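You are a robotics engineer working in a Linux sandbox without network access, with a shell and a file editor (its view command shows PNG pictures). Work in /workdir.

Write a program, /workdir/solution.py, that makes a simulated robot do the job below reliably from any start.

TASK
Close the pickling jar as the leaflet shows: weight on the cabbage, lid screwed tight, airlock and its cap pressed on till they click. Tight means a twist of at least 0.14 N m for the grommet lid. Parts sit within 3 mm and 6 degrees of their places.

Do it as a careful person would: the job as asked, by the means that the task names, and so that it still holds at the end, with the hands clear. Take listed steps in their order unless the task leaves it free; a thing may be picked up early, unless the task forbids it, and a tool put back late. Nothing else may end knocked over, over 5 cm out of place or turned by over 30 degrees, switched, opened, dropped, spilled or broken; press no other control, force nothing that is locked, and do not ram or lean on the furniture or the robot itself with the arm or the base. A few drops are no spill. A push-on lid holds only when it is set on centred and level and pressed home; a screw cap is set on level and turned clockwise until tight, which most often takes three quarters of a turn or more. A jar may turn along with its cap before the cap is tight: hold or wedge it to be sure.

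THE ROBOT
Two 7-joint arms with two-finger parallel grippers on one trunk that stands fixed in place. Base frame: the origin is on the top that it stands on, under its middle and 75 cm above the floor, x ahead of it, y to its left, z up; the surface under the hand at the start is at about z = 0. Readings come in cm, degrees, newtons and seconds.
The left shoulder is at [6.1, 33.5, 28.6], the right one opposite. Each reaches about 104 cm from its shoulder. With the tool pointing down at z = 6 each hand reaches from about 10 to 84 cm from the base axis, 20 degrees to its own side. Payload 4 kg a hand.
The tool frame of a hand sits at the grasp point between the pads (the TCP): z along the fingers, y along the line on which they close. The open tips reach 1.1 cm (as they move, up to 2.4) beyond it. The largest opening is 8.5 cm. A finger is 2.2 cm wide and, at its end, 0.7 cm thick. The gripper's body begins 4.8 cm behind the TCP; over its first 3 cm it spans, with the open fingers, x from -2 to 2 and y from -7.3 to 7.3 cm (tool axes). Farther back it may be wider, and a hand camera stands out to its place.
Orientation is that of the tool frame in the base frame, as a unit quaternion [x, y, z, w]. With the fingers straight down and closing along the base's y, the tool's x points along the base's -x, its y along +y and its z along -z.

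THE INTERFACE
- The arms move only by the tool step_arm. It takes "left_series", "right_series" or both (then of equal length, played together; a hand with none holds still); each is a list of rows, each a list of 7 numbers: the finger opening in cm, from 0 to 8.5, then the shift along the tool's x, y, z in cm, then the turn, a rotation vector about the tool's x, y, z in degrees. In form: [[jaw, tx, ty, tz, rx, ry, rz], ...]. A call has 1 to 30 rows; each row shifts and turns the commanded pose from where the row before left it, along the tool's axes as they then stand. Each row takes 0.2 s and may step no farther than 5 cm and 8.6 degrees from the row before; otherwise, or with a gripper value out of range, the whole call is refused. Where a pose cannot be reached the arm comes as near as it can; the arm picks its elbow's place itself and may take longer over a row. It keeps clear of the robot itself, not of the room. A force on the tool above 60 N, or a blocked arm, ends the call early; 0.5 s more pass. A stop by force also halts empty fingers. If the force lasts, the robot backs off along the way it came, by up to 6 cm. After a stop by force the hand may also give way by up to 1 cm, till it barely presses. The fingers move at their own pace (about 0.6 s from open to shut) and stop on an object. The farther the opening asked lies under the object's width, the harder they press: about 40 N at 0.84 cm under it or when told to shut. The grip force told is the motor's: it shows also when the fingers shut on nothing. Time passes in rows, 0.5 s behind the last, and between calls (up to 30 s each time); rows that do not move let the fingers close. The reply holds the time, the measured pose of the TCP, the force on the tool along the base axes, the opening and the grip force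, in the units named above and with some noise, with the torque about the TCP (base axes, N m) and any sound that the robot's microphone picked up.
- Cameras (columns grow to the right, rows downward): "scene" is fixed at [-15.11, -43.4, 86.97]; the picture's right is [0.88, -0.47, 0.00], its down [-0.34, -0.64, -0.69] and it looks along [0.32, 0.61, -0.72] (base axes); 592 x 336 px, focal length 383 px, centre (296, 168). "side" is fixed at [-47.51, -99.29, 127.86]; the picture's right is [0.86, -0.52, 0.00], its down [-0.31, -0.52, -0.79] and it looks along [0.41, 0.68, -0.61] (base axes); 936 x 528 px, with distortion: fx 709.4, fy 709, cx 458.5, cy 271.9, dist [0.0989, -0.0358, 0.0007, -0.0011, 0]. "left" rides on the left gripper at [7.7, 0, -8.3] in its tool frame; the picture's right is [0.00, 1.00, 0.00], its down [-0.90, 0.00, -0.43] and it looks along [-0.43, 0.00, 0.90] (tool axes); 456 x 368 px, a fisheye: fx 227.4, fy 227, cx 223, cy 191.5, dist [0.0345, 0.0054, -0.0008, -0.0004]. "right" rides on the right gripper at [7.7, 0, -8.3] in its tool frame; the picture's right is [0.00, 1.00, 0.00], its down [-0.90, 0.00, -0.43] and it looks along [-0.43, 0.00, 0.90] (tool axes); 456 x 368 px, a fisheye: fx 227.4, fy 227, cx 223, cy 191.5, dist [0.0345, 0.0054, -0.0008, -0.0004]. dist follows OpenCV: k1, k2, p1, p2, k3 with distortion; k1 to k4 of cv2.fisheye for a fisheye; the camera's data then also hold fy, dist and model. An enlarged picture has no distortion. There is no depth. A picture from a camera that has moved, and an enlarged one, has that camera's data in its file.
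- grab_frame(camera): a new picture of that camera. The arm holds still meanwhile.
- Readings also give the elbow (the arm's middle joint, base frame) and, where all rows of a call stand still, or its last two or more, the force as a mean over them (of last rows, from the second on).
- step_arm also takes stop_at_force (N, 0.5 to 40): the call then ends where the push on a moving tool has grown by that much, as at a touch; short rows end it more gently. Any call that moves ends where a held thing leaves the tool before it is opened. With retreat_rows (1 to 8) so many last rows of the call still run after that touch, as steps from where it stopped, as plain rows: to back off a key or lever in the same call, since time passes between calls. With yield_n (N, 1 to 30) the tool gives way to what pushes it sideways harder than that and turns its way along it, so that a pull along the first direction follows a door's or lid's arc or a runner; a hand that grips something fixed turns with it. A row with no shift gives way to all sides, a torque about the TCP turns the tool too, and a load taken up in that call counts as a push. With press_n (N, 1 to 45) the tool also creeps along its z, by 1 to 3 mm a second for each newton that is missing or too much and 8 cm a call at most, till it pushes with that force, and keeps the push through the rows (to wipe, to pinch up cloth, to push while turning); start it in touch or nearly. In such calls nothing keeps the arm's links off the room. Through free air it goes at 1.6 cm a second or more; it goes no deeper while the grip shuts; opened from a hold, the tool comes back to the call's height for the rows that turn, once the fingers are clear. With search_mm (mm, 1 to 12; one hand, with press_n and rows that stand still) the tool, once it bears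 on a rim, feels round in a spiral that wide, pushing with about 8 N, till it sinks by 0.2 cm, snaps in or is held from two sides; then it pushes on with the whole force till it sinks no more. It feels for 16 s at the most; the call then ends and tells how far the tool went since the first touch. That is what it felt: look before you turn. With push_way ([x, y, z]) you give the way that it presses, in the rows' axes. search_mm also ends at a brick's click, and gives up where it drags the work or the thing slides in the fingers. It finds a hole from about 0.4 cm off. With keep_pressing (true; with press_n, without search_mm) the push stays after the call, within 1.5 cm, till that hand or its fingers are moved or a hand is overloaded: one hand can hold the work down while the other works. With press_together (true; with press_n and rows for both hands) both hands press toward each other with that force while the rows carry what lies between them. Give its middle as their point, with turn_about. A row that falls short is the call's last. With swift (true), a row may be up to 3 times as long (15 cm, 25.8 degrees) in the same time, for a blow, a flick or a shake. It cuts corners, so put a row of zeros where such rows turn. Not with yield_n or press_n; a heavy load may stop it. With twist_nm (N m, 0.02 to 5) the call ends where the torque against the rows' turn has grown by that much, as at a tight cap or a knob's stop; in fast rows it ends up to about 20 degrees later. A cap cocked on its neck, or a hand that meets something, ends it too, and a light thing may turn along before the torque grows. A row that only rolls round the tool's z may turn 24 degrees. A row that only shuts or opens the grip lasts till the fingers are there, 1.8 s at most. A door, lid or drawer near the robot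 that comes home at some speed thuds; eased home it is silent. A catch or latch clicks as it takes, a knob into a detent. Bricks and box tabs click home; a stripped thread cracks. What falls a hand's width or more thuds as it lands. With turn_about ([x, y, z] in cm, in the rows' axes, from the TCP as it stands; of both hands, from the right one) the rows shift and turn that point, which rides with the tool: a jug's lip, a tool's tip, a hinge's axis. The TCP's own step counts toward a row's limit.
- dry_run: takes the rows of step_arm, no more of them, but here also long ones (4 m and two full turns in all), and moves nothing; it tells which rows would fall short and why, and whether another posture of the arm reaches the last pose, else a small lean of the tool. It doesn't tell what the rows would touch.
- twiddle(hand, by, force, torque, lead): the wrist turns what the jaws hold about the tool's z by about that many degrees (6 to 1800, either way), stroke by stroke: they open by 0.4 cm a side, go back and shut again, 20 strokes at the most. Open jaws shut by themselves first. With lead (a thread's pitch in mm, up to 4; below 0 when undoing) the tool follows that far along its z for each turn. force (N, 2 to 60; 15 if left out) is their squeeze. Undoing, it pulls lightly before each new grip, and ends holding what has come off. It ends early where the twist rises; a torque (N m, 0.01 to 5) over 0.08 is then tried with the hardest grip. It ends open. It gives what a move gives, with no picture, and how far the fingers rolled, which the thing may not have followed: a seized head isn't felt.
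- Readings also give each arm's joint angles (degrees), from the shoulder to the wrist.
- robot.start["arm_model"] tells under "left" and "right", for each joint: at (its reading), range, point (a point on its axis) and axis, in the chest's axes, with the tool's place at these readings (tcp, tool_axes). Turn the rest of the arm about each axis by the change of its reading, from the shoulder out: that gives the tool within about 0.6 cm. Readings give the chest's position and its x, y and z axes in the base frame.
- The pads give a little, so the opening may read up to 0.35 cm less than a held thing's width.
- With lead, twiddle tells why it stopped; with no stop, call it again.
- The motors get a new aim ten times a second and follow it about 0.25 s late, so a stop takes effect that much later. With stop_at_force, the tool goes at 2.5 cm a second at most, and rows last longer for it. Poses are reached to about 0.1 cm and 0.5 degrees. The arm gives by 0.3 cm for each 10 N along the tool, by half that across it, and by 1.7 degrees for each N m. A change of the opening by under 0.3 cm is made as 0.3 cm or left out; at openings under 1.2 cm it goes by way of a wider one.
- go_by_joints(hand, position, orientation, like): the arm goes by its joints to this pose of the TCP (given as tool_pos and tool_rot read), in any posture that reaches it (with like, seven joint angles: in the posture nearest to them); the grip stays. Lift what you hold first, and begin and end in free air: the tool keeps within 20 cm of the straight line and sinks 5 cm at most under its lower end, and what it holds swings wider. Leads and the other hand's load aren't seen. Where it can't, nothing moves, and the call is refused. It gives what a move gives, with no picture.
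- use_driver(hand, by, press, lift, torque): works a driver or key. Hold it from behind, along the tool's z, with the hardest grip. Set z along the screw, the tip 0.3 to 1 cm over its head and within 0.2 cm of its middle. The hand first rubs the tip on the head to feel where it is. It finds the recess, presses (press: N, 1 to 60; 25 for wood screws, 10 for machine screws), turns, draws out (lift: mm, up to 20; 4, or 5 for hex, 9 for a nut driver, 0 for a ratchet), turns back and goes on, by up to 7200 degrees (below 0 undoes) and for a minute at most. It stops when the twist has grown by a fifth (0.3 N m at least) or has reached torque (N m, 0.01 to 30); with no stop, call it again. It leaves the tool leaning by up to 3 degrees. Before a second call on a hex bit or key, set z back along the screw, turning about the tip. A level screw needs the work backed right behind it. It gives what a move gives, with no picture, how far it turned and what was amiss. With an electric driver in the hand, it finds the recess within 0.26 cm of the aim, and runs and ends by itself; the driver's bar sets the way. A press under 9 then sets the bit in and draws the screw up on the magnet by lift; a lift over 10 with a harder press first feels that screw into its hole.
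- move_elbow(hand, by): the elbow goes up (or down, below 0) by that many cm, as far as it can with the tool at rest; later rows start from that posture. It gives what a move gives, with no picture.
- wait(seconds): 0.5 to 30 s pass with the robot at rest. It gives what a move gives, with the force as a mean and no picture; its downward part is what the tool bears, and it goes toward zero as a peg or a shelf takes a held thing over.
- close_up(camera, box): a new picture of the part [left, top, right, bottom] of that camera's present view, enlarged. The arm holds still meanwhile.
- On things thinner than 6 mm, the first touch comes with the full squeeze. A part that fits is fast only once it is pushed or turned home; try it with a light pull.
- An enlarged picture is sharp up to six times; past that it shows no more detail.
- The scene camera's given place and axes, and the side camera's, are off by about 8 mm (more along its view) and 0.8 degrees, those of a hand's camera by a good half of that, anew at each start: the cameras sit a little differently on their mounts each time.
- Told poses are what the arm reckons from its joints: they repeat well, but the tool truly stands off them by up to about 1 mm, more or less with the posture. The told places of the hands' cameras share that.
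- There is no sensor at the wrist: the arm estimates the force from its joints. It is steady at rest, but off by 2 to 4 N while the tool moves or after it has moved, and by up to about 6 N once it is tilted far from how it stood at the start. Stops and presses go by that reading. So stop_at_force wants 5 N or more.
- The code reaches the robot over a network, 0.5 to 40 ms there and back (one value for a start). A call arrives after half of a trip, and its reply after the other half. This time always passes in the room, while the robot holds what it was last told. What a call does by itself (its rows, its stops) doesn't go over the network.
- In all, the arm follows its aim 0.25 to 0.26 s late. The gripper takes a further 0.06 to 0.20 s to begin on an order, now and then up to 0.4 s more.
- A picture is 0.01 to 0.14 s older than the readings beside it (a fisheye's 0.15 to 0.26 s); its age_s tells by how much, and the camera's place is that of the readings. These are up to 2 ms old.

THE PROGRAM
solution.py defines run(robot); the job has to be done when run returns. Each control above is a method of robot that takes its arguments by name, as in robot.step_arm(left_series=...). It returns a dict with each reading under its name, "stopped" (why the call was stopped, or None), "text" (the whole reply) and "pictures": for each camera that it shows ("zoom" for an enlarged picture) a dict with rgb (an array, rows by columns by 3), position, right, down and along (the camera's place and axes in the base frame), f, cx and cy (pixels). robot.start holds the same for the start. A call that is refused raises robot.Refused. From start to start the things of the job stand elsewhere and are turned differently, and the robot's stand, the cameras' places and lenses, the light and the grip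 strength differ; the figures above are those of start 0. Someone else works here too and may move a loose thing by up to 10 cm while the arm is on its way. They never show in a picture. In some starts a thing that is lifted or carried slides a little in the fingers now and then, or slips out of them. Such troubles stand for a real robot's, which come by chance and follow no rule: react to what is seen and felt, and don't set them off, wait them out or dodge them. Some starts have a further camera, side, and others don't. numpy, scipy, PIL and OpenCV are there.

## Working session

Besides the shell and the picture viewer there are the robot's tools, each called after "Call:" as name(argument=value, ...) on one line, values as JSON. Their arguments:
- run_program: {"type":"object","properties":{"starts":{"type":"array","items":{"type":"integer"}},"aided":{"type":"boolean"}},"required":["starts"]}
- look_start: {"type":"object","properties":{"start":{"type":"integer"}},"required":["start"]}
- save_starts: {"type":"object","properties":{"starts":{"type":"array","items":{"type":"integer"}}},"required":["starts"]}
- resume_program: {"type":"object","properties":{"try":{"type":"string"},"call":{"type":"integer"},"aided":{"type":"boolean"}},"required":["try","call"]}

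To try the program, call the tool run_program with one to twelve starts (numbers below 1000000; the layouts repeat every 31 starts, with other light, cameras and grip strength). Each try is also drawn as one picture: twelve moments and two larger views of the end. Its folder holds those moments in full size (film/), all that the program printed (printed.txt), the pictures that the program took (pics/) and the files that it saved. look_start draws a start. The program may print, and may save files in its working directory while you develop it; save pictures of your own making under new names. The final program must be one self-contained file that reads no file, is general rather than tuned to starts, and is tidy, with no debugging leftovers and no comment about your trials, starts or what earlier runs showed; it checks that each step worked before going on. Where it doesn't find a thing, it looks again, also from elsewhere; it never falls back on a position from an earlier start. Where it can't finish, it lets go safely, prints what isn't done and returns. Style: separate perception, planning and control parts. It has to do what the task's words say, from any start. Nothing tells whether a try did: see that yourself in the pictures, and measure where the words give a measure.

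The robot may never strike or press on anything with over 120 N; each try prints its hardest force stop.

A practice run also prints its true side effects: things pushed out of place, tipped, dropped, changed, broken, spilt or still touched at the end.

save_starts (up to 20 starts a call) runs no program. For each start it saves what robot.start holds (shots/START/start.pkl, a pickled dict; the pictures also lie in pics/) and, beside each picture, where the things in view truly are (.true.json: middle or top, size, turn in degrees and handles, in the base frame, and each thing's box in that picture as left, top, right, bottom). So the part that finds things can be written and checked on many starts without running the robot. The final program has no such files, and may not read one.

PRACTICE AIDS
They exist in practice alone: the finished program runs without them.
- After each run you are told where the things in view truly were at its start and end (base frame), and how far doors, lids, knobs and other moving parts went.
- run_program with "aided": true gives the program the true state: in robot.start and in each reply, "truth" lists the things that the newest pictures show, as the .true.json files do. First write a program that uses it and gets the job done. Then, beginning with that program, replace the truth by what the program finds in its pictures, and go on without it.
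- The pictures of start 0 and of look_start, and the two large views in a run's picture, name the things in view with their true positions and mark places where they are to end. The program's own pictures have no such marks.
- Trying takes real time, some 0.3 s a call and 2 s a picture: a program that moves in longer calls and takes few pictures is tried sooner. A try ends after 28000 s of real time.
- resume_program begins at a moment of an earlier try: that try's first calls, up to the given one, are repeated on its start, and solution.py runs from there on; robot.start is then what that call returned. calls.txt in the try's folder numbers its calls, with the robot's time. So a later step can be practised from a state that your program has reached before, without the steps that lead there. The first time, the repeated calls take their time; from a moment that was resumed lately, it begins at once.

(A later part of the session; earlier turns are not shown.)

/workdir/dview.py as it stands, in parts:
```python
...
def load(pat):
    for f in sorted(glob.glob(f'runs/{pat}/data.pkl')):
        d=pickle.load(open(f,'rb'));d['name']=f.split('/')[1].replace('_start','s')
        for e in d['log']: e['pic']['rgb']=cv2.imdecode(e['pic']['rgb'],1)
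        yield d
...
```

```bash
cd /workdir && cat src/c_see.py
```

```text
# ======================================================================================
# Perception
# ======================================================================================

CONTRAST = 0.1      # the step in tint that counts as a clear edge


class View:
    """One picture, with the camera that took it."""

    def __init__(self, picture, mount):
        axes = np.array([picture["right"], picture["down"], picture["along"]], float).T
        self.told = Pose(np.array(picture["position"], float), Rotation.from_matrix(axes).as_matrix())
        self.mount = mount
        self.focal = np.array([picture["f"], picture.get("fy", picture["f"])])
        self.centre = np.array([picture["cx"], picture["cy"]]) - 0.5
        self.lens = [*picture["dist"][::-1], 1.0] if picture.get("model") == "fisheye" else None
        self.rgb = np.asarray(picture["rgb"], np.float32)
        self.size = np.array(self.rgb.shape[1::-1])
        self.maps = {}

    @property
    def camera(self):
        return self.mount.correct(self.told)

    def project(self, points):
        local = self.camera.inner(points)
        if self.lens is None:
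            return local[..., :2] / np.maximum(local[..., 2:], 1e-3) * self.focal + self.centre
        off_axis = np.arctan2(norm(local[..., :2]), local[..., 2])
        bent = off_axis * np.polyval(self.lens, off_axis ** 2)
        return unit(local[..., :2]) * bent[..., None] * self.focal + self.centre

    def shows(self, points):
        pixels = self.project(points)
        inside = np.all((pixels > 3) & (pixels < self.size - 4), axis=-1)
        return inside if self.lens is None else inside & (norm(pixels - self.centre) < 235)

    def pixels_per_cm(self, point):
        depth = norm(point - self.camera.origin) if self.lens else self.camera.inner(point)[2]
        return self.focal[0] / max(depth, 1.0)

    def tint(self, name, blur):
        """A map that is high where the picture has a tint."""
        blur = round(max(blur, 0.8), 1)
        if (name, blur) not in self.maps:
            red, green, blue = cv2.split(cv2.GaussianBlur(self.rgb, (0, 0), blur) + 6)
            top = np.maximum(red, np.maximum(green, blue))
            warm, sunny, light = (red - green) / top, (green - blue) / top, np.log(top / 260)
            self.maps[name, blur] = {
                "pale": lambda: 0.3 * light - np.hypot(warm, sunny),
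                "teal": lambda: -0.6 * warm,
                "yellow": lambda: 0.7 * sunny - 0.2 * np.abs(warm),
                "red": lambda: 0.6 * warm - 1.3 * np.abs(sunny),
                "purple": lambda: 0.4 * warm - sunny,
                "orange": lambda: 0.4 * (warm + sunny),
                "tan": lambda: -np.clip(warm, 0, 0.45) - np.clip(0.1 - sunny, 0, 0.1),
                "shade": lambda: 0.5 * np.log(green / 260)}[name]()
        return self.maps[name, blur]

    def read(self, name, blur, pixels):
        flat = pixels.reshape(len(pixels), -1, 2).astype(np.float32)
        values = cv2.remap(self.tint(name, blur), flat, None, cv2.INTER_LINEAR, borderMode=cv2.BORDER_REPLICATE)
        return values.reshape(pixels.shape[:-1])


class Mount:
    """How a hand's camera truly sits, against the place that is told for it."""

    def __init__(self):
        self.error = np.zeros(6)
        self.known = False

    def correct(self, told, error=None):
        error = self.error if error is None else error
        return Pose(told.outer(error[:3]), told.axes @ turn(error[3:]))

    def calibrate(self, sightings, height):
        """From (told camera pose, one point in the camera's frame) pairs; returns the worst miss."""
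        def misses(guess):
            point = np.array([*guess[6:], height])
            miss = np.array([self.correct(told, guess[:6]).inner(point) - seen for told, seen in sightings])
            rays = unit(np.array([seen for _, seen in sightings]))
            return miss - 0.6 * rays * np.sum(miss * rays, axis=1, keepdims=True)

        def residuals(guess):
            return np.concatenate([misses(guess).ravel() / 0.05, guess[:6] / np.repeat([0.4, 0.4], 3)])

        told, seen = sightings[0]
        guess = least_squares(residuals, [*self.error, *self.correct(told).outer(seen)[:2]], loss="soft_l1").x
        self.error = guess[:6]
        return norm(misses(guess)).max()


def entry_depth(place, cylinders, eye, rays, shrink=0.0):
    """How far unit rays from the eye run before they enter one of a part's cylinders."""
    frame = Pose(place.foot, basis(place.axis))
    start, way = frame.inner(eye), rays @ frame.axes + 1e-9
    flat, mixed = norm(way[:, :2]) ** 2, way[:, :2] @ start[:2]
    depth = np.full(len(rays), np.inf)
    for radius, bottom, top, *_ in cylinders:
        root = mixed ** 2 - flat * (start[:2] @ start[:2] - (radius - shrink) ** 2)
        half = np.sqrt(np.maximum(root, 0))
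        ends = (np.array([[bottom + shrink], [top - shrink]]) - start[2]) / way[:, 2]
        enter = np.maximum((-mixed - half) / flat, ends.min(axis=0))
        leave = np.minimum((-mixed + half) / flat, ends.max(axis=0))
        depth = np.minimum(depth, np.where((root > 0) & (enter < leave), enter, np.inf))
    return depth


@dataclass(frozen=True, eq=False)
class Edges:
    """Points on the edges of a part as a camera sees them. Normals point out of the tint."""
    points: np.ndarray
    normals: np.ndarray
    tints: np.ndarray


def visible_edges(part, place, eye, covered):
    """The outlines of a part's tints, and its inner edges (tint "shade")."""
    points, normals, tints = [], [], []
    for radius, bottom, top, tint in part.looks:
        count = int(16 + 16 * radius)
        rims = np.vstack([place.circle(radius, bottom, count), place.circle(radius, top, count)])
        tangents = np.cross(place.axis, rims - place.foot)
        spots, ways = [rims], [tangents]
        distance, level = place.polar(eye)
        if distance > radius:
            toward = (eye - place.at(level)) / distance
            heights = np.arange(bottom + 0.15, top, 0.25)[:, None]
            for side in (-1, 1):
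                spoke = toward * radius / distance + side * np.cross(place.axis, toward) * np.sqrt(1 - (radius / distance) ** 2)
                spots.append(place.at(heights) + radius * spoke)
                ways.append(np.tile(place.axis, (len(heights), 1)))
        spots, ways = np.vstack(spots), unit(np.vstack(ways))
        rays = unit(spots - eye)
        across = np.cross(rays, ways)
        shown = (norm(across) > 0.3) & (entry_depth(place, part.looks, eye, rays, 0.01) > norm(spots - eye) - 0.1)
        across = unit(across)
        alike = [look for look in part.looks if look[3] == tint]
        plus, minus = (np.isfinite(entry_depth(place, alike, eye, unit(spots + sign * 0.12 * across - eye)))
                       for sign in (1, -1))
        inner = plus & minus & (place.polar(spots)[1] > bottom + 0.01) & (part is not JAR)
        shown &= (plus != minus) | inner
        points.append(spots[shown])
        normals.append(np.where(plus[:, None], -across, across)[shown])
        tints.append(np.where(inner, "shade", tint)[shown])
    points, normals, tints = np.vstack(points), np.vstack(normals), np.concatenate(tints)
    free = ~covered(points)
    return Edges(points[free], normals[free], tints[free])


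@dataclass(frozen=True, eq=False)
class Guess:
    """A place to begin a fit from, and how far the part may be off it along the given axes."""
    place: Place
    axes: np.ndarray
    shift: tuple
    swing: tuple


@dataclass(frozen=True, eq=False)
class Fit:
    place: Place
    quality: float      # the share of the outline that the picture bears out
    score: float        # the same, with inner edges and the sharpness of the match counted in


class Fitter:
    """Fits the outline of a part to one picture."""

    def __init__(self, view, part, covered):
        self.view, self.part = view, part
        self.covered = lambda points: covered(points) | ~view.shows(points)
        self.eye = view.camera.origin

    def steps(self, edges, offsets, span, shifts=np.zeros((1, 2))):
        """Drop in tint across each edge point, at offsets along its normal or for shifts in pixels."""
        view, spots = self.view, edges.points[:, None] + offsets[:, None] * edges.normals[:, None]
        blur = 0.4 * span * view.pixels_per_cm(edges.points.mean(axis=0))
        inner, outer = (view.project(spots + sign * span * edges.normals[:, None]) + shifts for sign in (-1, 1))
        drops = np.zeros(inner.shape[:2])
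        for tint in set(edges.tints):
            rows = edges.tints == tint
            drops[rows] = view.read(tint, blur, inner[rows]) - view.read(tint, blur, outer[rows])
        return np.where(edges.tints[:, None] == "shade", np.abs(drops), drops) / CONTRAST

    def slide(self, guess, reach):
        """The guess moved along its first two axes to where its outline fits best, with a score."""
        edges = visible_edges(self.part, guess.place, self.eye, self.covered)
        rows = edges.tints != "shade"
        if rows.sum() < 12:
            return -1.0, guess
        edges = Edges(edges.points[rows], edges.normals[rows], edges.tints[rows])
        ticks = np.arange(-reach, reach + 0.01, 0.25)
        moves = np.array(list(itertools.product(ticks, ticks))) @ guess.axes[:, :2].T
        middle = self.part.middle(guess.place)
        shifts = self.view.project(middle + moves) - self.view.project(middle)
        scores = np.tanh(self.steps(edges, np.zeros(1), 0.25, shifts) / 1.5).mean(axis=0)
        best = np.argmax(scores - 0.03 * norm(moves) / max(reach, 1))
        return scores[best], replace(guess, place=Place(guess.place.foot + moves[best], guess.place.axis))

    def refine(self, guess):
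        """Draw the outline onto the nearest edges, held back by what the guess allows."""
        part, place = self.part, guess.place
        grain = max(0.06, 1.6 / self.view.pixels_per_cm(part.middle(place)))
        stiffness = np.zeros((6, 6))
        stiffness[:3, :3] = guess.axes.T / np.array(guess.shift)[:, None]
        stiffness[3:, 3:] = guess.axes.T / np.radians(guess.swing)[:, None]
        for window in (0.6, 0.5, 0.35, 0.25, 0.2, 0.15, 0.15):
            edges = visible_edges(part, place, self.eye, self.covered)
            outline = edges.tints != "shade"
            if outline.sum() < 12:
                return Fit(place, 0.0, 0.0)
            offsets = np.linspace(-window, window, 25)
            drops = self.steps(edges, offsets, max(grain, window / 4))
            summits = drops >= cv2.dilate(drops, np.ones((1, 5), np.uint8))
            liked = summits * np.tanh(np.maximum(drops, 0)) * np.exp(-0.5 * (offsets / (0.7 * window)) ** 2)
            peak = np.abs(offsets - offsets[liked.argmax(axis=1)][:, None]) <= 1.5 * grain
            height = np.where(peak, drops, 0).max(axis=1)
            crest = np.maximum(np.where(peak, drops, 0) - 0.6 * height[:, None], 0) + 1e-9
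            found = crest @ offsets / crest.sum(axis=1)
            strength = np.clip(height, 0, 1)
            middle = part.middle(place)
            slopes = np.hstack([edges.normals, np.cross(edges.points - middle, edges.normals)])
            strayed = np.concatenate([middle - part.middle(guess.place), np.cross(guess.place.axis, place.axis)])
            change = np.zeros(6)
            for spread in (window, window / 2, window / 4):
                weights = strength * np.where(outline, 1, 0.3) / (1 + ((found - slopes @ change) / spread) ** 2)
                weights = np.sqrt(weights / len(weights)) / 0.012
                change = np.linalg.lstsq(np.vstack([slopes * weights[:, None], stiffness]),
                                         np.concatenate([found * weights, -stiffness @ strayed]), rcond=None)[0]
            axis = turn(np.degrees(change[3:])) @ place.axis
            place = Place(middle + change[:3] - axis * part.height / 2, axis)
        miss = np.abs(found - slopes @ change)
        clear = np.clip(2 * height, 0, 1)
        sharp = clear * np.exp(-0.5 * (miss / 0.05) ** 2)
        return Fit(place, (clear * (miss < 0.11))[outline].mean(),
                   np.average(sharp, weights=np.where(outline, 1, 0.5)))

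    def best(self, guesses, reach):
        slid = sorted((self.slide(guess, reach) for guess in guesses), key=lambda entry: -entry[0])
        return max((self.refine(guess) for _, guess in slid[:4]), key=lambda fit: fit.score)


def resting_guesses(bench, part, spot, slack):
    """The ways in which a part can rest with its middle over a spot; slack is the doubt in height."""
    def guess(axis, height, swing, doubt=slack):
        middle = np.array([*spot[:2], height])
        return Guess(Place(middle - axis * part.height / 2, axis), np.eye(3), (3, 3, doubt), swing)

    local = bench.board.inner(spot)[:2]
    outside = np.abs(local) - BOARD_HALF
    floors = [floor for floor, possible in ((BOARD_TOP, outside.max() < 1.5), (0.0, outside.max() > -0.5)) if possible]
    guesses = [guess(UP, floor + part.height / 2, (0.5, 0.5, 1)) for floor in floors]
    if part in (CUP, BELL):
        guesses += [guess(heading(azimuth), floor + part.radius, (3, 3, 30))
                    for floor in floors for azimuth in range(0, 360, 15)]
    side = np.argmax(outside)
    if part is not JAR and -1 < outside[side] < part.extent:
        outward = bench.board.axes[:, side] * np.sign(local[side])
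        if part in (CUP, BELL):
            guesses += [guess(unit(turn(azimuth * UP) @ outward - 0.25 * UP) * sign, 0.6 + part.radius, (8, 8, 30), 0.5)
                        for sign in (1, -1) for azimuth in range(-60, 61, 20)]
        else:
            tilt = np.arcsin(BOARD_TOP / (part.radius + 0.6))
            axis = np.cos(tilt) * UP + np.sin(tilt) * outward
            guesses.append(guess(axis, part.radius * np.sin(tilt) + axis[2] * part.height / 2, (4, 4, 1), 0.3))
    return guesses


def bench_map(view, tint, height, step):
    """A tint as seen from above on a level plane, with the grid points and which of them are in view."""
    xs, ys = np.arange(0, 62, step), np.arange(-90, 70, step)
    grid = np.stack(np.broadcast_arrays(xs[:, None], ys, height), axis=-1)
    pixels = view.project(grid)
    return view.read(tint, 0.8, pixels), grid, view.shows(grid) & (pixels[..., 1] < 225)


def find_board(view):
    """The best match of the board's rectangle in a picture from above: score and pose."""
    step = 0.25
    tan, grid, shown = bench_map(view, "tan", BOARD_TOP, step)
    slopes = [np.clip(cv2.Sobel(cv2.GaussianBlur(tan, (0, 0), 1.2), -1, *order) / 0.25, -1, 1) * shown
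              for order in ((0, 1), (1, 0))]
    share = np.linspace(-0.95, 0.95, 30)
    rim = [(np.roll([sign, along], side) * BOARD_HALF, side, sign)
           for side in (0, 1) for sign in (-1, 1) for along in share]
    margin = 120
    padded = np.pad(slopes, ((0, 0), (margin, margin), (margin, margin)))
    best = (-1.0, None)
    for yaw in np.arange(-12, 12.1, 0.5):
        axes, total = turn(yaw * UP), np.zeros(tan.shape, np.float32)
        for point, side, sign in rim:
            row, column = margin + np.round(axes[:2, :2] @ point / step).astype(int)
            total -= sign * padded[side, row:row + tan.shape[0], column:column + tan.shape[1]]
        cell = np.unravel_index(total.argmax(), total.shape)
        if total[cell] / len(rim) > best[0]:
            best = (total[cell] / len(rim), Pose(grid[cell] * [1, 1, 0], axes))
    return best


def find_blobs(view, bench, part, count):
    """Spots on the bench where a patch of a part's tint and size stands out."""
    radius, bottom, top, tint = part.looks[0]
    step = 0.4
    height = BOARD_TOP + (top - 2 if part is JAR else min(radius, top / 2 + 0.3))
    values, grid, shown = bench_map(view, tint, height, step)

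    def disc(size):
        return cv2.getStructuringElement(cv2.MORPH_ELLIPSE, (2 * int(size / step) + 1,) * 2)

    values = cv2.morphologyEx(cv2.GaussianBlur(values, (0, 0), 0.7), cv2.MORPH_CLOSE, disc(0.4 * radius))
    patches = cv2.morphologyEx(values, cv2.MORPH_OPEN, disc(0.62 * radius))
    patches = cv2.GaussianBlur(patches - cv2.morphologyEx(patches, cv2.MORPH_OPEN, disc(radius + 1.6)), (0, 0), 0.5 * radius / step)
    points = grid.reshape(-1, 3)
    patches[~shown | (bench.fixture_distance(points * [1, 1, 0] + 2 * UP) < 0).reshape(shown.shape)] = 0
    peaks = np.flatnonzero((patches == cv2.dilate(patches, disc(2.5))) & (patches > 0.03))
    return points[peaks[np.argsort(-patches.ravel()[peaks])][:count]]
```

```bash
cd /workdir && cat src/d_plan.py
```

```text
# ======================================================================================
# Planning
# ======================================================================================

TRAVEL_HEIGHT = 33.0    # hand and load stay above this between two places of work


class Arm:
    """Kinematics of one arm: a shoulder and a wrist of three joints each, and an elbow."""
    REACH = (25.0, 72.0)

    def __init__(self, start, side):
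        model = start["arm_model"][side]
        chest = Pose(np.array(start["chest position"]), np.array(start["chest axes"]).T)
        self.side = side
        self.known = np.array(model["at"])
        self.limits = np.array(model["range"]) + [4, -4]
        self.points = chest.outer(model["point"])
        self.joint_axes = unit(np.array(model["axis"]) @ chest.axes.T)
        self.tool = Pose(chest.outer(model["tcp"]), chest.axes @ np.array(model["tool_axes"]).T)
        self.upright, points, axes = self.forward(np.zeros(7))
        self.signs = np.sign(axes[:, 1] + axes[:, 2])
        self.shoulder = np.array([*points[0, :2], points[1, 2]])
        self.links = np.diff([*points[[1, 3, 5], 2], self.upright.origin[2]])

    def forward(self, joints):
        """The tool's pose, and a point on and the direction of each joint's axis."""
        frame, points, axes = Pose(np.zeros(3), np.eye(3)), [], []
        for point, axis, change in zip(self.points, self.joint_axes, joints - self.known):
            points.append(frame.outer(point))
            axes.append(frame.axes @ axis)
            frame = frame.turned(turn(axes[-1] * change), points[-1])
        return Pose(frame.outer(self.tool.origin), frame.axes @ self.tool.axes), np.array(points), np.array(axes)

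    def stretch(self, pose):
        return pose.origin - self.links[2] * pose.axes[:, 2] - self.shoulder

    def postures(self, pose, swivel):
        """Joint angles within the limits that reach a pose, with the elbow swung out by swivel."""
        upper, lower, _ = self.links
        stretch = self.stretch(pose)
        span, way = norm(stretch), unit(stretch)
        along = (upper ** 2 - lower ** 2 + span ** 2) / (2 * span)
        elbow = along * way + np.sqrt(upper ** 2 - along ** 2) * turn(swivel * way) @ unit(UP - way * way[2])
        found = []
        for flip in (1, -1):
            first, second = self._bearing(elbow, flip)
            frame = turn(first * UP) @ turn(second * LEFT)
            third, fourth = self._bearing((stretch - elbow) @ frame, 1)
            rest = (frame @ turn(third * UP) @ turn(fourth * LEFT)).T @ pose.axes @ self.upright.axes.T
            for twist in (1, -1):
                fifth, sixth = self._bearing(rest[:, 2], twist)
                seventh = np.degrees(np.arctan2(twist * rest[2, 1], -twist * rest[2, 0]))
                found.append(self.signs * [first, second, third, fourth, fifth, sixth, seventh])
        return [joints for joints in found if self.slack(joints) > 0]

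    @staticmethod
    def _bearing(way, sign):
        return np.degrees([np.arctan2(sign * way[1], sign * way[0]), sign * np.arctan2(norm(way[:2]), way[2])])

    def slack(self, joints):
        return min((joints - self.limits[:, 0]).min(), (self.limits[:, 1] - joints).min())

    def follow(self, poses):
        """The easiest unbroken series of postures along poses, with its cost, or None."""
        spans = [norm(self.stretch(pose)) for pose in poses]
        spare = min(min(spans) - self.REACH[0], self.REACH[1] - max(spans))
        if spare < 0:
            return None
        for swivel in (0, 20, -20, 40, -40):
            choices, paths = [self.postures(pose, swivel) for pose in poses], []
            for first in choices[0] if all(choices) else []:
                path = [first]
                for choice in choices[1:]:
                    path.append(min(choice, key=lambda joints: np.abs(joints - path[-1]).sum()))
                path = np.array(path)
                if np.abs(np.diff(path[:, 4:], axis=0)).max(initial=0) < 40:
                    cost = (abs(swivel) / 25 + max(0, 3 - spare) / 2 + np.abs(path[:, [2, 4]]).max() / 100
                            + max(0, 20 - self.slack(path)) / 15 + max(0, 25 - np.abs(path[:, 5]).min()) / 10)
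                    paths.append((cost, path))
            if paths:
                return min(paths, key=lambda entry: entry[0])
        return None

    def balls(self, joints):
        """The forearm and the wrist as balls in the base frame."""
        points = self.forward(joints)[1]
        return np.column_stack([np.linspace(points[3], points[5], 8), np.full(8, 6.5)])


class Bench:
    """What is known of the surroundings: the board, the parts, and the zones to keep out of."""

    def __init__(self):
        self.board = None
        self.places = {}

    def floor(self, point):
        """Height of the surface under a point."""
        on_board = self.board is None or np.all(np.abs(self.board.inner(point)[:2]) < BOARD_HALF)
        return BOARD_TOP if on_board else 0.0

    def floor_distance(self, points):
        board = box_distance(self.board.inner(points).T, (*-BOARD_HALF, -5), (*BOARD_HALF, BOARD_TOP))
        return np.minimum(points[:, 2], board)

    def fixture_distance(self, points):
        """Distance to the robot's stand, to the leaflet behind the board and to the rest of the table."""
        across, along, height = self.board.inner(points).T
        leaflet = np.maximum(0.94 * (BOARD_HALF[0] + 1 - across) + 0.34 * height, height - 28)
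        beyond = np.maximum(BOARD_HALF[1] + 21 - np.abs(along), height - 31)
        mirrored = np.column_stack([points[:, 0], np.abs(points[:, 1]), points[:, 2]])
        return np.min([leaflet, beyond,
                       box_distance((norm(points[:, :2]), height), (-5, -5), (5, 8.7)),
                       box_distance(points.T, (-11.5, -2.7, 8.5), (7.8, 2.7, 10.4)),
                       line_distance(points, (0, 0, 10), (-24, 0, 90)) - 2.5,
                       line_distance(mirrored, (6, 33, 0), (6, 33, 30)) - 5.5,
                       SOCKET.distance(Place(self.board.outer(SOCKET_AT), UP), points)], axis=0)

    def clearance(self, balls, touching=(), floor=True):
        """The gap left between balls and everything but the parts that they are meant to touch."""
        points = balls[:, :3]
        gaps = self.fixture_distance(points)
        if floor:
            gaps = np.minimum(gaps, self.floor_distance(points))
        for part, place in self.places.items():
            near = norm(points - part.middle(place)) < part.extent + balls[:, 3] + 3
            if part not in touching and near.any():
                gaps[near] = np.minimum(gaps[near], part.distance(place, points[near]))
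        return (gaps - balls[:, 3]).min()


def placed_balls(poses, balls):
    return np.vstack([np.column_stack([pose.outer(balls[:, :3]), balls[:, 3]]) for pose in poses])


def body_balls(width, load):
    hand = hand_balls(round(width, 1))
    return hand if load is None else np.vstack([hand, load.balls()])


def lowest_point(pose, width, load):
    balls = placed_balls([pose], body_balls(width, load))
    return (balls[:, 2] - balls[:, 3]).min()


@dataclass(frozen=True, eq=False)
class Route:
    """A way down from the travelling height: poses, and the posture in which to begin it."""
    arm: Arm
    poses: list
    joints: np.ndarray
    cost: float


@dataclass(frozen=True)
class Grasp:
    """How a part is taken: where along it, and at what tilt of the fingers against its axis."""
    part: Part
    hold: Hold
    tilt: float
    skew: float = 0.0   # a lying part may be met at a slant; it swings into line as the fingers close

    @property
    def opening(self):
        return self.hold.width + (1.5 if self.part is BELL else 2.0) + abs(self.skew) / 16

    def pose(self, place, azimuth):
        axes = tool_axes(azimuth, self.tilt, place.axis)
        tilt = np.radians(abs(self.tilt))
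        centre = place.at(self.hold.lowest + self.hold.reach * np.cos(tilt) + 1.1 * np.sin(tilt))
        pose = Pose(centre + (self.hold.reach - tip_reach(self.hold.width)) * axes[:, 2], axes)
        return pose.turned(turn(self.skew * UP), centre)

    def load(self):
        place = Place(np.zeros(3), UP)
        return Load(self.part, place.seen_from(replace(self, skew=0).pose(place, 0)), self.hold.width)


def cheapest(options, check, count=1):
    """The best results of check over (cost, option) pairs, which are tried in order of their cost."""
    found = []
    for cost, option in sorted(options, key=lambda entry: entry[0]):
        if len(found) >= count + 9 or (len(found) >= count and cost + 0.7 > found[count - 1][0]):
            break
        route = check(option)
        if route is not None:
            found.append((cost + route.cost, option, route))
            found.sort(key=lambda entry: entry[0])
    return [(option, replace(route, cost=cost)) for cost, option, route in found[:count]]


class Planner:
    """Finds grasps, viewpoints and routes that the arm can reach and that touch nothing."""

    def __init__(self, bench):
        self.bench = bench

    def route(self, arm, poses, width, load=None, touching=(), wanted=1.0):
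        """Check a series of poses, led in from the travelling height. None if it cannot be done."""
        hand = hand_balls(round(width, 1))
        if self.bench.clearance(placed_balls(poses[-1:], hand), touching) < 0:
            return None
        lowest = lowest_point(poses[0], width, load)
        poses = [poses[0].shifted(max(0, TRAVEL_HEIGHT - lowest) * UP), *poses]
        dense = poses[:1] + [step for a, b in zip(poses, poses[1:]) for step in a.steps_to(b, 2.5, 15.0)]
        followed = arm.follow(dense)
        if followed is None:
            return None
        cost, path = followed
        balls = np.vstack([placed_balls(dense, hand), *(arm.balls(joints) for joints in path[::-3])])
        if self.bench.clearance(balls, touching) < 0:
            return None
        if load and self.bench.clearance(placed_balls(dense, load.balls()), (load.part, *touching), False) < -0.25:
            return None
        gap = self.bench.clearance(balls[balls[:, 3] > 0.3], touching)
        return Route(arm, poses, path[0], cost + 2 * max(0, wanted - gap) / wanted)

    def deliveries(self, arm, load, count=1):
        """Routes that bring a held part straight down onto its seat, or as near as it may be let go."""
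        part = load.part
        seat = self.bench.places[JAR].raised(part.seat)
        hand = hand_balls(round(load.width + 1, 1))

        def check(azimuth):
            for drop in np.arange(0, part.drop + 0.01, 0.3):
                pose = load.pose_for(seat.raised(drop), azimuth)
                if self.bench.clearance(placed_balls([pose], hand), (part,)) > 0:
                    route = self.route(arm, [pose], load.width, None, (part,), wanted=1.5)
                    return route and replace(route, cost=route.cost + drop / 3)
            return None

        return [route for _, route in cheapest([(0, 140 * i) for i in range(18)], check, count)]

    def set_downs(self, arm, load, count=1):
        """Routes that put a held part down on a free spot of the board."""
        part, bench = load.part, self.bench
        rests = [(0, UP, 0.0)] if part is not CUP else []
        if part in (CUP, BELL):
            rests += [(1, axis, part.radius) for axis in (AHEAD, LEFT, -AHEAD, -LEFT)]
        options = []
        for across, along in itertools.product((-7, -2, 3, 8), range(-20, 21, 5)):
            spot = bench.board.outer((across, along, BOARD_TOP))
            room = bench.clearance(np.array([[*spot[:2], 3.0, part.extent]]), (part,), False)
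            cramp = max(0, 9 - room) / 2 + max(0, 30 - norm((spot - arm.shoulder)[:2])) / 8
            for (cost, axis, height), azimuth in itertools.product(rests if room > 2 else [], range(0, 360, 30)):
                place = Place(spot + height * UP - (axis * part.height / 2 if height else 0), axis)
                pose = load.pose_for(place, azimuth)
                options.append((cost + cramp + (angle(pose.axes[:, 2], -UP) / 40) ** 2, (place, pose)))
        return cheapest(options, lambda option: self.route(arm, [option[1]], load.width + 2, load, (part,)), count)

    def pickups(self, arms, part, onward, count=3):
        """Ways to take a part from which onward(arm, load) finds a route: (grasp, route) pairs."""
        place, known = self.bench.places[part], {}

        def check(option):
            arm, grasp, pose, way = option
            load = grasp.load()
            route = self.route(arm, [pose.shifted(6 * way), pose], grasp.opening, load, (part,))
            if route is None or not self.fits_round(grasp, place, route.poses[-2], pose):
                return None
            key = (arm, grasp.hold, grasp.tilt)
            if key not in known:
                known[key] = onward(arm, load)
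            return replace(route, cost=route.cost + known[key][0].cost) if known[key] else None

        options = []
        tilts = (0, 5, 10, 15, 20, 27, 35, 45, 55, 65, 78, 90, 100, 110, 120)
        skews = (0, 20, -20, 35, -35) if part in (CUP, BELL) and place.tilt > 60 else (0,)
        for hold, tilt, skew in itertools.product(part.holds, {*tilts, *(-tilt for tilt in tilts)}, skews):
            grasp = Grasp(part, hold, tilt, skew)
            for azimuth in range(0, 360, 15):
                axes = tool_axes(azimuth, tilt, place.axis)
                lean, roll = angle(axes[:, 2], -UP), abs(angle(axes[:, 1], UP) - 90)
                if lean > 60 or roll > 35:
                    continue
                pose = grasp.pose(place, azimuth)
                cost = hold.cost + roll / 12 + (lean / 35) ** 2 + abs(tilt) / 25 + (tilt > 40) + abs(skew) / 8
                for arm, extra in arms:
                    options.append((cost + extra, (arm, grasp, pose, UP)))
                    if lean > 8:
                        options.append((cost + extra + 0.3, (arm, grasp, pose, -pose.axes[:, 2])))
        return [(option[1], route) for option, route in cheapest(options, check, count)]

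    def fits_round(self, grasp, place, start, pose):
        """Whether the open fingers get round the part, and close, without meeting it or the floor."""
        coming = placed_balls(start.steps_to(pose, 1.0, 15.0), hand_balls(round(grasp.opening, 1)))
        closed = placed_balls([pose], hand_balls(grasp.hold.width))
        return ((grasp.part.distance(place, coming[:, :3]) - coming[:, 3]).min() > 0
                and (self.bench.floor_distance(closed[:, :3]) - closed[:, 3]).min() > 0)

    def viewpoint(self, arm, part, choices, width, load=None, distance=22.0, then=(), touching=()):
        """A route to a pose from which the hand's camera sees a part clearly, and on through further poses.

        choices lists (cost, tool axes).
        """
        place = self.bench.places[part]
        skin, middle = part.skin(place), place.at(part.height * 0.6)
        others = [(other, there) for other, there in self.bench.places.items()
                  if other is not (load and load.part) and norm((there.foot - place.foot)[:2]) > 2]

        def check(pose):
            if is_hidden(CAMERA.origin, pose.inner(skin), width, load).mean() > 0.03:
                return None
            route = self.route(arm, [pose, *then], width, load, touching, wanted=0.5 if then else 3.0)
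            if route is None or self.bench.clearance(placed_balls([pose], hand_balls(round(width, 1)))) < 1:
                return None
            eye = pose.outer(CAMERA.origin)
            rays = (eye + (skin - eye) * np.linspace(0.2, 0.95, 24)[:, None, None]).reshape(-1, 3)
            gaps = np.min([self.bench.fixture_distance(rays), *(other.distance(there, rays) for other, there in others)], axis=0)
            return replace(route, cost=route.cost + 10 * (gaps < 0).reshape(24, -1).any(axis=0).mean())

        options, best_slant = [], 36 if part is JAR else 18
        for (cost, axes), upward, sideways, extra in itertools.product(choices, (0, 9, 18, 27), (0, -22, 22), (0, 6, 12, 20)):
            way = axes @ CAMERA.axes @ turn(upward * AHEAD) @ turn(sideways * LEFT) @ UP
            slant = angle(way, -UP)
            if slant < 62:
                pose = Pose(middle - (distance + extra) * way - axes @ CAMERA.origin, axes)
                options.append((cost + extra / 6 + abs(sideways) / 30 + ((slant - best_slant) / 18) ** 2, pose))
        found = cheapest(options, check)
        return found[0][1] if found else None

    def strokes(self, arms, count=3):
        """Ways to turn the lid clockwise by its knob: (grasp, sweep) and route."""
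        place = self.bench.places[LID]

        def check(option):
            arm, grasp, azimuth, sweep = option
            poses = [grasp.pose(place, azimuth - turned) for turned in range(0, sweep + 1, 15)]
            return self.route(arm, poses, grasp.opening, None, (LID,), wanted=3.0)

        options = [(extra + abs(tilt) / 4 + (150 - sweep) / 40, (arm, Grasp(LID, LID.holds[0], tilt), azimuth, sweep))
                   for arm, extra in arms for tilt in (0, 5, -5, 10, -10, 20, -20, 30, -30)
                   for sweep in (150, 90, 45) for azimuth in range(0, 360, 30)]
        return [(option[1], option[3], route) for option, route in cheapest(options, check, count)]

    def swing_is_clear(self, arm, start, goal, width, load):
        """Whether hand and load stay clear while the joints go evenly from start to goal."""
        poses = [arm.forward(joints)[0] for joints in np.linspace(start, goal, 25)]
        return self.bench.clearance(placed_balls(poses, body_balls(width, load)), (load.part,) if load else ()) > 0.5
```

```bash
cd /workdir && cat src/e_ctl.py src/dev_data.py; cat t2.py lib.py ed.py
```

```text
# ======================================================================================
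# Control
# ======================================================================================

class Trouble(Exception):
    """A step did not go as it should."""


class Hand:
    """Moves one arm and its gripper, and reads what they feel."""

    def __init__(self, robot, side, planner):
        self.robot, self.side, self.planner = robot, side, planner
        self.arm = Arm(robot.start, side)
        self.reply = robot.start
        self.jaw = OPEN
        self.load = None
        self.parked = False

    def reading(self, name):
        return np.array(self.reply[f"{self.side}_{name}"], float)

    @property
    def pose(self):
        return Pose(self.reading("tool_pos"), Rotation.from_quat(self.reading("tool_rot")).as_matrix())

    @property
    def width(self):
        return float(self.reading("gripper_width"))

    @property
    def heard(self):
        return any(line.startswith("heard") and ("snap" in line or "click" in line)
                   for line in self.reply["text"].splitlines())

    def rest(self, seconds=0.5):
        self.reply = self.robot.wait(seconds=seconds)

    def run_rows(self, rows, **options):
        """Play rows; True if they ran to their end."""
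        for first in range(0, len(rows), 30):
            self.reply = self.robot.step_arm(**{f"{self.side}_series": rows[first:first + 30]}, **options)
            if self.reply["stopped"]:
                return False
        return True

    def rows(self, goals, length=4.0, degrees=8.0):
        rows, pose = [], self.pose
        for goal in goals:
            for step in pose.steps_to(goal, length, degrees):
                shift, roll = pose.inner(step.origin), turn_vector(pose.axes.T @ step.axes)
                rows.append([self.jaw, *map(float, shift), *map(float, roll)])
                pose = step
        return rows

    def still(self, count):
        return [[self.jaw, 0, 0, 0, 0, 0, 0]] * count

    def can_follow(self, goals):
        answer = self.robot.dry_run(**{f"{self.side}_series": self.rows(goals, 100.0, 30.0)})
        return not answer.get(f"{self.side} hand would fall short")

    def move(self, *goals, length=3.0):
        """Go through poses in free air."""
        if not self.run_rows(self.rows(goals, length)) or norm(self.pose.origin - goals[-1].origin) > 0.6:
            raise Trouble(f"the {self.side} hand did not get where it was sent")

    def feel(self, goal, force=6.0, length=0.2):
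        """Go slowly toward a pose; True if something was met on the way."""
        for _ in range(4):
            before = self.reading("wrist_force")
            if self.run_rows(self.rows([goal], length), stop_at_force=force):
                return False
            way = unit(goal.origin - self.pose.origin)
            self.rest()
            if norm(self.reading("wrist_force") - before) > 4 or norm(goal.origin - self.pose.origin) < 0.1:
                break
        return True

    def set_jaw(self, width):
        if abs(width - self.jaw) > 0.01:
            self.jaw = float(width)
            self.run_rows(self.still(2))

    def press(self, force, rows=8, **options):
        """Push straight down with a force."""
        down = [float(value) for value in -UP @ self.pose.axes]
        return self.run_rows(self.still(rows), press_n=force, push_way=down, **options)

    def ease(self):
        """Take the push off, so that the hand does not sink when it lets go."""
        self.press(3, rows=12)

    def lowest_point(self):
        balls = hand_balls(round(self.width, 1))
        balls = balls if self.load is None else np.vstack([balls, self.load.balls()])
        return (self.pose.outer(balls[:, :3])[:, 2] - balls[:, 3]).min()

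    def rise(self, height=TRAVEL_HEIGHT):
        missing = height - self.lowest_point()
        if missing > 0.7:
            self.run_rows(self.rows([self.pose.shifted(missing * UP)]))

    def swing(self, pose, joints):
        """Go by the joints to a pose in free air; False if the robot will not."""
        self.parked = False
        try:
            self.reply = self.robot.go_by_joints(
                hand=self.side, position=pose.origin.tolist(), like=joints.tolist(),
                orientation=Rotation.from_matrix(pose.axes).as_quat().tolist())
        except self.robot.Refused:
            return False
        return not self.reply["stopped"]

    def go_high(self, position, azimuth):
        pose = Pose(np.array(position, float), tool_axes(azimuth, 0))
        return self.swing(pose, self.arm.follow([pose])[1][0])

    def park(self):
        """Stand by, high up and to the arm's own side."""
        if not self.parked:
            sign = np.sign(self.arm.shoulder[1])
            self.rise(TRAVEL_HEIGHT + 6)
            self.parked = self.go_high((22, 66 * sign, 50), 0) or (self.go_home() and self.go_high((22, 66 * sign, 50), 0))

    def go_home(self):
        return self.go_high((34, 0.7 * self.arm.shoulder[1], 52), 0)

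    def enter(self, route):
        """Travel to the top of a route; False if the arm cannot get there or cannot follow it."""
        self.rise()
        clear = self.planner.swing_is_clear(self.arm, self.reading("joint angles"), route.joints, self.width, self.load)
        if not (clear and self.swing(route.poses[0], route.joints)):
            high = route.poses[0].shifted(8 * UP)
            if not (self.go_home() and (self.swing(high, route.joints) or self.swing(route.poses[0], route.joints))):
                return False
        return self.can_follow(route.poses)

import pickle
NAMES={JAR:'pickling jar',WEIGHT:'pickle weight',LID:'grommet lid',CUP:'airlock cup',BELL:'float bell',CAP:'vent cap'}
np.set_printoptions(precision=2,suppress=True,linewidth=170)
def zoom_box(pic,P,rad):
    v=np.array([pic['right'],pic['down'],pic['along']])@(P-pic['position']);d=norm(v);th=np.arccos(v[2]/d)
    rr=th*(1+pic['dist'][0]*th**2)/max(1e-9,np.hypot(v[0],v[1]));u,w=pic['cx']+pic['f']*rr*v[0],pic['cy']+pic['f']*rr*v[1];h=max(pic['f']*rad/d,30)
    return [int(max(0,u-h)),int(max(0,w-h)),int(min(456,u+h)),int(min(368,w+h))],th
def run(robot):
    LOG=[];T={t['name']:t for t in robot.start['truth']}
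    def keep(r,cam,tag,h):
        T.update({t['name']:t for t in r['truth']})
        p=dict(r['pictures'][cam]);LOG.append(dict(tag=tag,pic=p,pose=(h.pose.origin,h.pose.axes),width=h.width,side=h.side));return p
    bench=Bench();bench.board=Pose(np.array([25.5,-15,0]),np.eye(3));P=Planner(bench)
    L,R=Hand(robot,'left',P),Hand(robot,'right',P)
    R.rise(39);L.park();pics=[]
    for y in(-45,-17,10):
        R.go_high((29,y,42),0);R.rest();pic=keep(robot.grab_frame(camera='right'),'right','survey',R)
        for part,n in NAMES.items():
            if n in T:
                c=np.array(T[n]['centre']);box,th=zoom_box(pic,c,part.extent+3)
                if abs(c[1]-y)<=16 or (y==10 and c[1]>y) or (y==-45 and c[1]<y): keep(robot.close_up(camera='right',box=box),'zoom','far '+n,R)
    bench.board=Pose(np.array([*T['pickling board']['centre'][:2],0]),np.eye(3))
    bench.places={p:Place(np.array(T[n]['centre'])-UP*p.height/2,UP) for p,n in NAMES.items()}
    rng=np.random.default_rng(int(abs(T['vent cap']['yaw']))+int(abs(robot.start['left_tool_pos'][0])*100))
    def look(part,choices,dist):
        ro=P.viewpoint(R.arm,part,bench.places[part],choices,OPEN,distance=dist)
        if ro is None or not R.enter(ro): print('no view',part.name);return
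        R.move(*ro.poses);R.rest();c=R.pose.outer(CAMERA.origin);A=R.pose.axes@CAMERA.axes
        pic=dict(robot.start['pictures']['right'],position=c,right=A[:,0],down=A[:,1],along=A[:,2])
        keep(robot.close_up(camera='right',box=zoom_box(pic,part.middle(bench.places[part]),part.extent+2)[0]),'zoom','near '+NAMES[part],R)
    for az,t,d in((0,0,20),(90,-20,34),(180,0,20),(270,15,30),(45,-35,20)):
        look(LID,[(abs(a)/40+abs(b)/15,tool_axes(az+a,t+b)) for a in(0,30,-30,60,-60) for b in(0,15,-15)],d)
    for part in(JAR,JAR,WEIGHT,CUP,BELL,CAP):
        look(part,[(rng.random()*2,tool_axes(rng.random()*360,rng.uniform(-45,25))) for _ in range(12)],21)
    R.rise()
    for e in LOG: e['pic']['rgb']=cv2.imencode('.png',e['pic']['rgb'])[1]
    pickle.dump(dict(log=LOG,truth=T),open('data.pkl','wb'))
from lib import *
PL=pickle.load(open('places.pkl','rb'));st=pickle.load(open('shots/0/start.pkl','rb'))
for d in load('01[67]*'):
    if len(sys.argv)>1 and d['name'].split('s')[1] not in sys.argv[1:]: continue
    b=Bench();b.board=Pose(np.array([*d['truth']['pickling board']['centre'][:2],0]),np.eye(3))
    b.places={p:Place(*PL[d['name']][n]) for p,n in NAMES.items()};b.places[JAR]=Place(np.array([*b.places[JAR].foot[:2],1.1]),UP)
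    arms=[(Arm(st,'right'),0),(Arm(st,'left'),1.5)];P=Planner(b);out=[]
    for p in(WEIGHT,LID,CUP,BELL,CAP):
        t=time.time();r=P.pickups(arms,p,P.deliveries,1);tag=''
        if not r: tag='RELOC';r=P.pickups(arms,p,lambda a,l:[x[1] for x in P.set_downs(a,l)],1)
        if r:
            g,ro=r[0];out.append('%s %s%s t%d%s%s c%.1f %.0fs'%(p.name[-4:],tag,ro.arm.side[0],g.tilt,'*' if g.hold.cost else '','k%d'%g.skew if g.skew else '',ro.cost,time.time()-t))
        else: out.append(p.name+' NONE %.0fs'%(time.time()-t))
        b.places[p]=b.places[JAR].raised(p.seat)
        if p is LID:
            r=P.strokes(arms,1); out.append('stroke %s t%d %d c%.1f'%(r[0][2].arm.side[0],r[0][0].tilt,r[0][1],r[0][2].cost) if r else 'NOSTROKE')
    print(d['name'],' | '.join(out),flush=True)
import os
os.environ['OMP_NUM_THREADS']=os.environ['OPENBLAS_NUM_THREADS']='1'
exec(compile(''.join(open('/workdir/src/'+f).read() for f in('a_geo.py','b_parts.py','c_see.py','d_plan.py')),'all','exec'))
from dview import load
from mont import mont
import time,sys,pickle,re
np.set_printoptions(precision=2,suppress=True,linewidth=170)
NAMES={JAR:'pickling jar',WEIGHT:'pickle weight',LID:'grommet lid',CUP:'airlock cup',BELL:'float bell',CAP:'vent cap'}
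BYNAME={n:p for p,n in NAMES.items()}
nothing=lambda p:np.zeros(len(p),bool)
def draw(view,part,place,covered=nothing,size=456):
    e=visible_edges(part,place,view.camera.origin,covered);im=view.rgb[...,::-1].astype(np.uint8).copy()
    for p,t in zip(view.project(e.points),e.tints): cv2.circle(im,(int(p[0]*16),int(p[1]*16)),18,(255,0,0) if t=='shade' else (0,255,0),-1,cv2.LINE_AA,4)
    return im
def sub(f,a,b):
    f='src/'+f if '/' not in f else f
    s=open(f).read(); assert s.count(a)==1,(f,a,s.count(a)); open(f,'w').write(s.replace(a,b))
```

```bash
cd /workdir && ls shots runs; cat mont.py dview.py truth.py; python3 - <<'E'
import pickle,numpy as np
np.set_printoptions(precision=2,suppress=True)
from lib import *
PL=pickle.load(open('places.pkl','rb'))
for d in load('01[67]*'):
    n=d['name'];print(n,'board',np.array(d['truth']['pickling board']['centre'][:2]),' '.join('%s %s %s'%(k.split()[-1],PL[n][k][0][:2],PL[n][k][1] if PL[n][k][1][2]<.99 else '') for k in PL[n]))
E
```

```text
runs:
002_start2
003_start0
004_start0
005_start0
006_start0
007_start0
008_start0
009_start0
010_start0
011_start0
012_start0
013_start0
014_start0
015_start13
016_start11
016_start4
017_start31
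017_start32
017_start34
017_start36
017_start39
017_start40
017_start43
017_start44
017_start45
017_start46
017_start47
017_start48

shots:
0
1
10
11
12
13
14
15
16
17
18
19
2
3
4
5
6
7
8
9
import sys,cv2,numpy as np
def mont(files,out,cols=3,scale=1.0,labels=None):
    ims=[cv2.imread(f) if isinstance(f,str) else f for f in files]
    ims=[cv2.resize(i,None,fx=scale,fy=scale,interpolation=cv2.INTER_CUBIC if scale>1 else cv2.INTER_AREA) for i in ims]
    h=max(i.shape[0] for i in ims);w=max(i.shape[1] for i in ims)
    rows=(len(ims)+cols-1)//cols
    M=np.zeros((rows*h,cols*w,3),np.uint8)
    for k,i in enumerate(ims):
        r,c=divmod(k,cols);M[r*h:r*h+i.shape[0],c*w:c*w+i.shape[1]]=i
        t=labels[k] if labels else (files[k][-34:] if isinstance(files[k],str) else str(k))
        cv2.putText(M,t,(c*w+3,r*h+14),0,0.45,(0,0,0),3);cv2.putText(M,t,(c*w+3,r*h+14),0,0.45,(0,255,255),1)
    cv2.imwrite(out,M)
if __name__=='__main__':
    mont(sys.argv[4:],sys.argv[1],int(sys.argv[2]),float(sys.argv[3]))
import pickle,sys,glob,cv2,re
from mont import mont
def load(pat):
    for f in sorted(glob.glob(f'runs/{pat}/data.pkl')):
        d=pickle.load(open(f,'rb'));d['name']=f.split('/')[1].replace('_start','s')
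        for e in d['log']: e['pic']['rgb']=cv2.imdecode(e['pic']['rgb'],1)
        yield d
if __name__=='__main__':
    ims=[];lab=[]
    for d in load(sys.argv[1]):
        for e in d['log']:
            if re.search(sys.argv[2],e['tag']): ims.append(e['pic']['rgb'][...,::-1]);lab.append(d['name']+' '+e['tag'])
    mont(ims,'v/a.png',int(sys.argv[3]),float(sys.argv[4]),lab)
import json,glob,pickle,sys
def truth(s):
    T={}
    for f in sorted(glob.glob(f'shots/{s}/pics/*.true.json')):
        for t in json.load(open(f))['things']:
            T.setdefault(t['name'],t)
    return T
if __name__=='__main__':
  for s in map(int,sys.argv[1:]):
    d=pickle.load(open(f'shots/{s}/start.pkl','rb'))
    print('==',s,list(d['pictures']),d['left_tool_pos'],d['right_tool_pos'],d['right_tool_rot'],d['chest position'])
    T=truth(s)
    for n,t in sorted(T.items()):
        if any(k in n for k in ['pickl','bell','lid','airlock','vent']):
            print('  %-18s'%n,t.get('centre'),t.get('size'),t.get('yaw'),t.get('tilt'),t.get('foot_top_z'))
    print('   other:',[(n,t['centre']) for n,t in T.items() if not any(k in n for k in ['pickl','bell','lid','airlock','vent'])])
016s11 board [ 30.5 -32. ] jar [ 26.95 -32.73]  weight [ 30.49 -49.38]  bell [ 16.45 -30.31] [-1.    0.01  0.02] cap [ 16.39 -50.79] [-0.39 -0.    0.92] lid [ 29.75 -20.54]  cup [18.84 -2.44] [-0.79 -0.61  0.01]
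016s4 board [ 25.5 -37. ] jar [ 21.98 -38.04]  weight [ 28.38 -50.03]  bell [ 29.05 -59.34]  cap [ 13.13 -46.87]  lid [ 28.82 -21.33]  cup [ 19.82 -20.16] [ 0.07  1.   -0.  ]
017s31 board [25.5  3. ] cap [ 22.17 -21.08]  jar [21.98  2.02]  weight [35.11 20.9 ]  lid [23.82 18.21]  cup [12.23 20.82] [ 0.09 -1.    0.01] bell [12.68  4.82] 
017s32 board [ 30.1 -31. ] jar [ 26.58 -32.17]  weight [ 30.07 -45.12]  bell [ 22.58 -51.04]  cap [ 28.98 -54.  ]  lid [ 29.77 -19.12]  cup [ 22.82 -20.69] [-0.84  0.54 -0.  ]
017s34 board [25.5  3. ] weight [ 28.98 -17.89]  bell [ 21.29 -13.52]  cap [ 13.04 -17.09]  jar [21.99  1.98]  lid [27.81 15.52]  cup [10.97 24.03] [ 0.3  -0.95  0.01]
017s36 board [ 30.2 -31.3] jar [ 26.88 -32.34]  weight [ 32.45 -45.8 ]  bell [ 18.94 -53.67]  cap [ 26.77 -54.32]  lid [ 36.52 -19.45]  cup [ 21.79 -13.54] [-0.06 -1.    0.  ]
017s39 board [25.5 -2. ] jar [21.99 -2.99]  weight [ 27.85 -23.89]  cap [ 11.13 -23.4 ] [-0.37 -0.01  0.93] lid [33.43 17.39]  cup [25.04 23.65] [-0.92 -0.38 -0.  ] bell [18.28 10.91] 
017s40 board [ 25.5 -37. ] jar [ 22.   -37.99]  weight [ 31.79 -56.07]  cap [ 11.63 -48.02] [-0.41  0.    0.91] lid [ 22.93 -15.88]  cup [ 9.05 -7.28] [ 0.99 -0.11  0.  ] bell [ 13.7  -28.89] 
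017s43 board [25.5 -2. ] jar [21.96 -3.08]  weight [ 34.39 -21.74]  bell [12.67 -8.02]  cap [ 23.01 -26.53]  lid [25.47 14.88]  cup [10.07 19.05] [ 0.52  0.86 -0.  ]
017s44 board [25.5 -2. ] jar [22.   -3.01]  weight [ 31.22 -19.71]  bell [11.35 -4.29] [-1.    0.01  0.01] lid [28.73 14.35]  cup [15.78 22.44] [ 0.93 -0.37  0.  ] cap [12.52  5.17] 
017s45 board [25.5  3. ] weight [ 31.96 -18.12]  cap [12.32 -7.5 ]  jar [21.91  2.04]  lid [34.77 12.55]  cup [11.89 -1.5 ] [ 0.17  0.99 -0.  ] bell [11.79  9.95] [-0.98  0.14 -0.11]
017s46 board [30.5  8. ] cap [20.5 -9.5]  jar [26.99  7.01]  weight [40.3  7.1]  lid [38.51 20.46]  cup [15.33 16.38] [0.91 0.41 0.01] bell [16.24 24.49] [-1.   -0.01  0.02]
017s47 board [ 25.6 -10.6] cap [ 18.54 -30.91]  jar [ 22.11 -11.73]  weight [ 32.05 -25.29]  bell [ 11.31 -23.28] [-1.    0.02  0.05] lid [24.96  6.25]  cup [31.89 26.52] [-0.99 -0.17  0.01]
017s48 board [ 25.5 -37. ] jar [ 21.74 -38.27]  weight [ 32.98 -55.41]  cap [ 11.38 -56.76] [-0.41  0.01  0.91] lid [ 27.09 -21.13]  cup [20.   -6.62] [-0.16 -0.99 -0.  ] bell [ 16.31 -25.59] 
```

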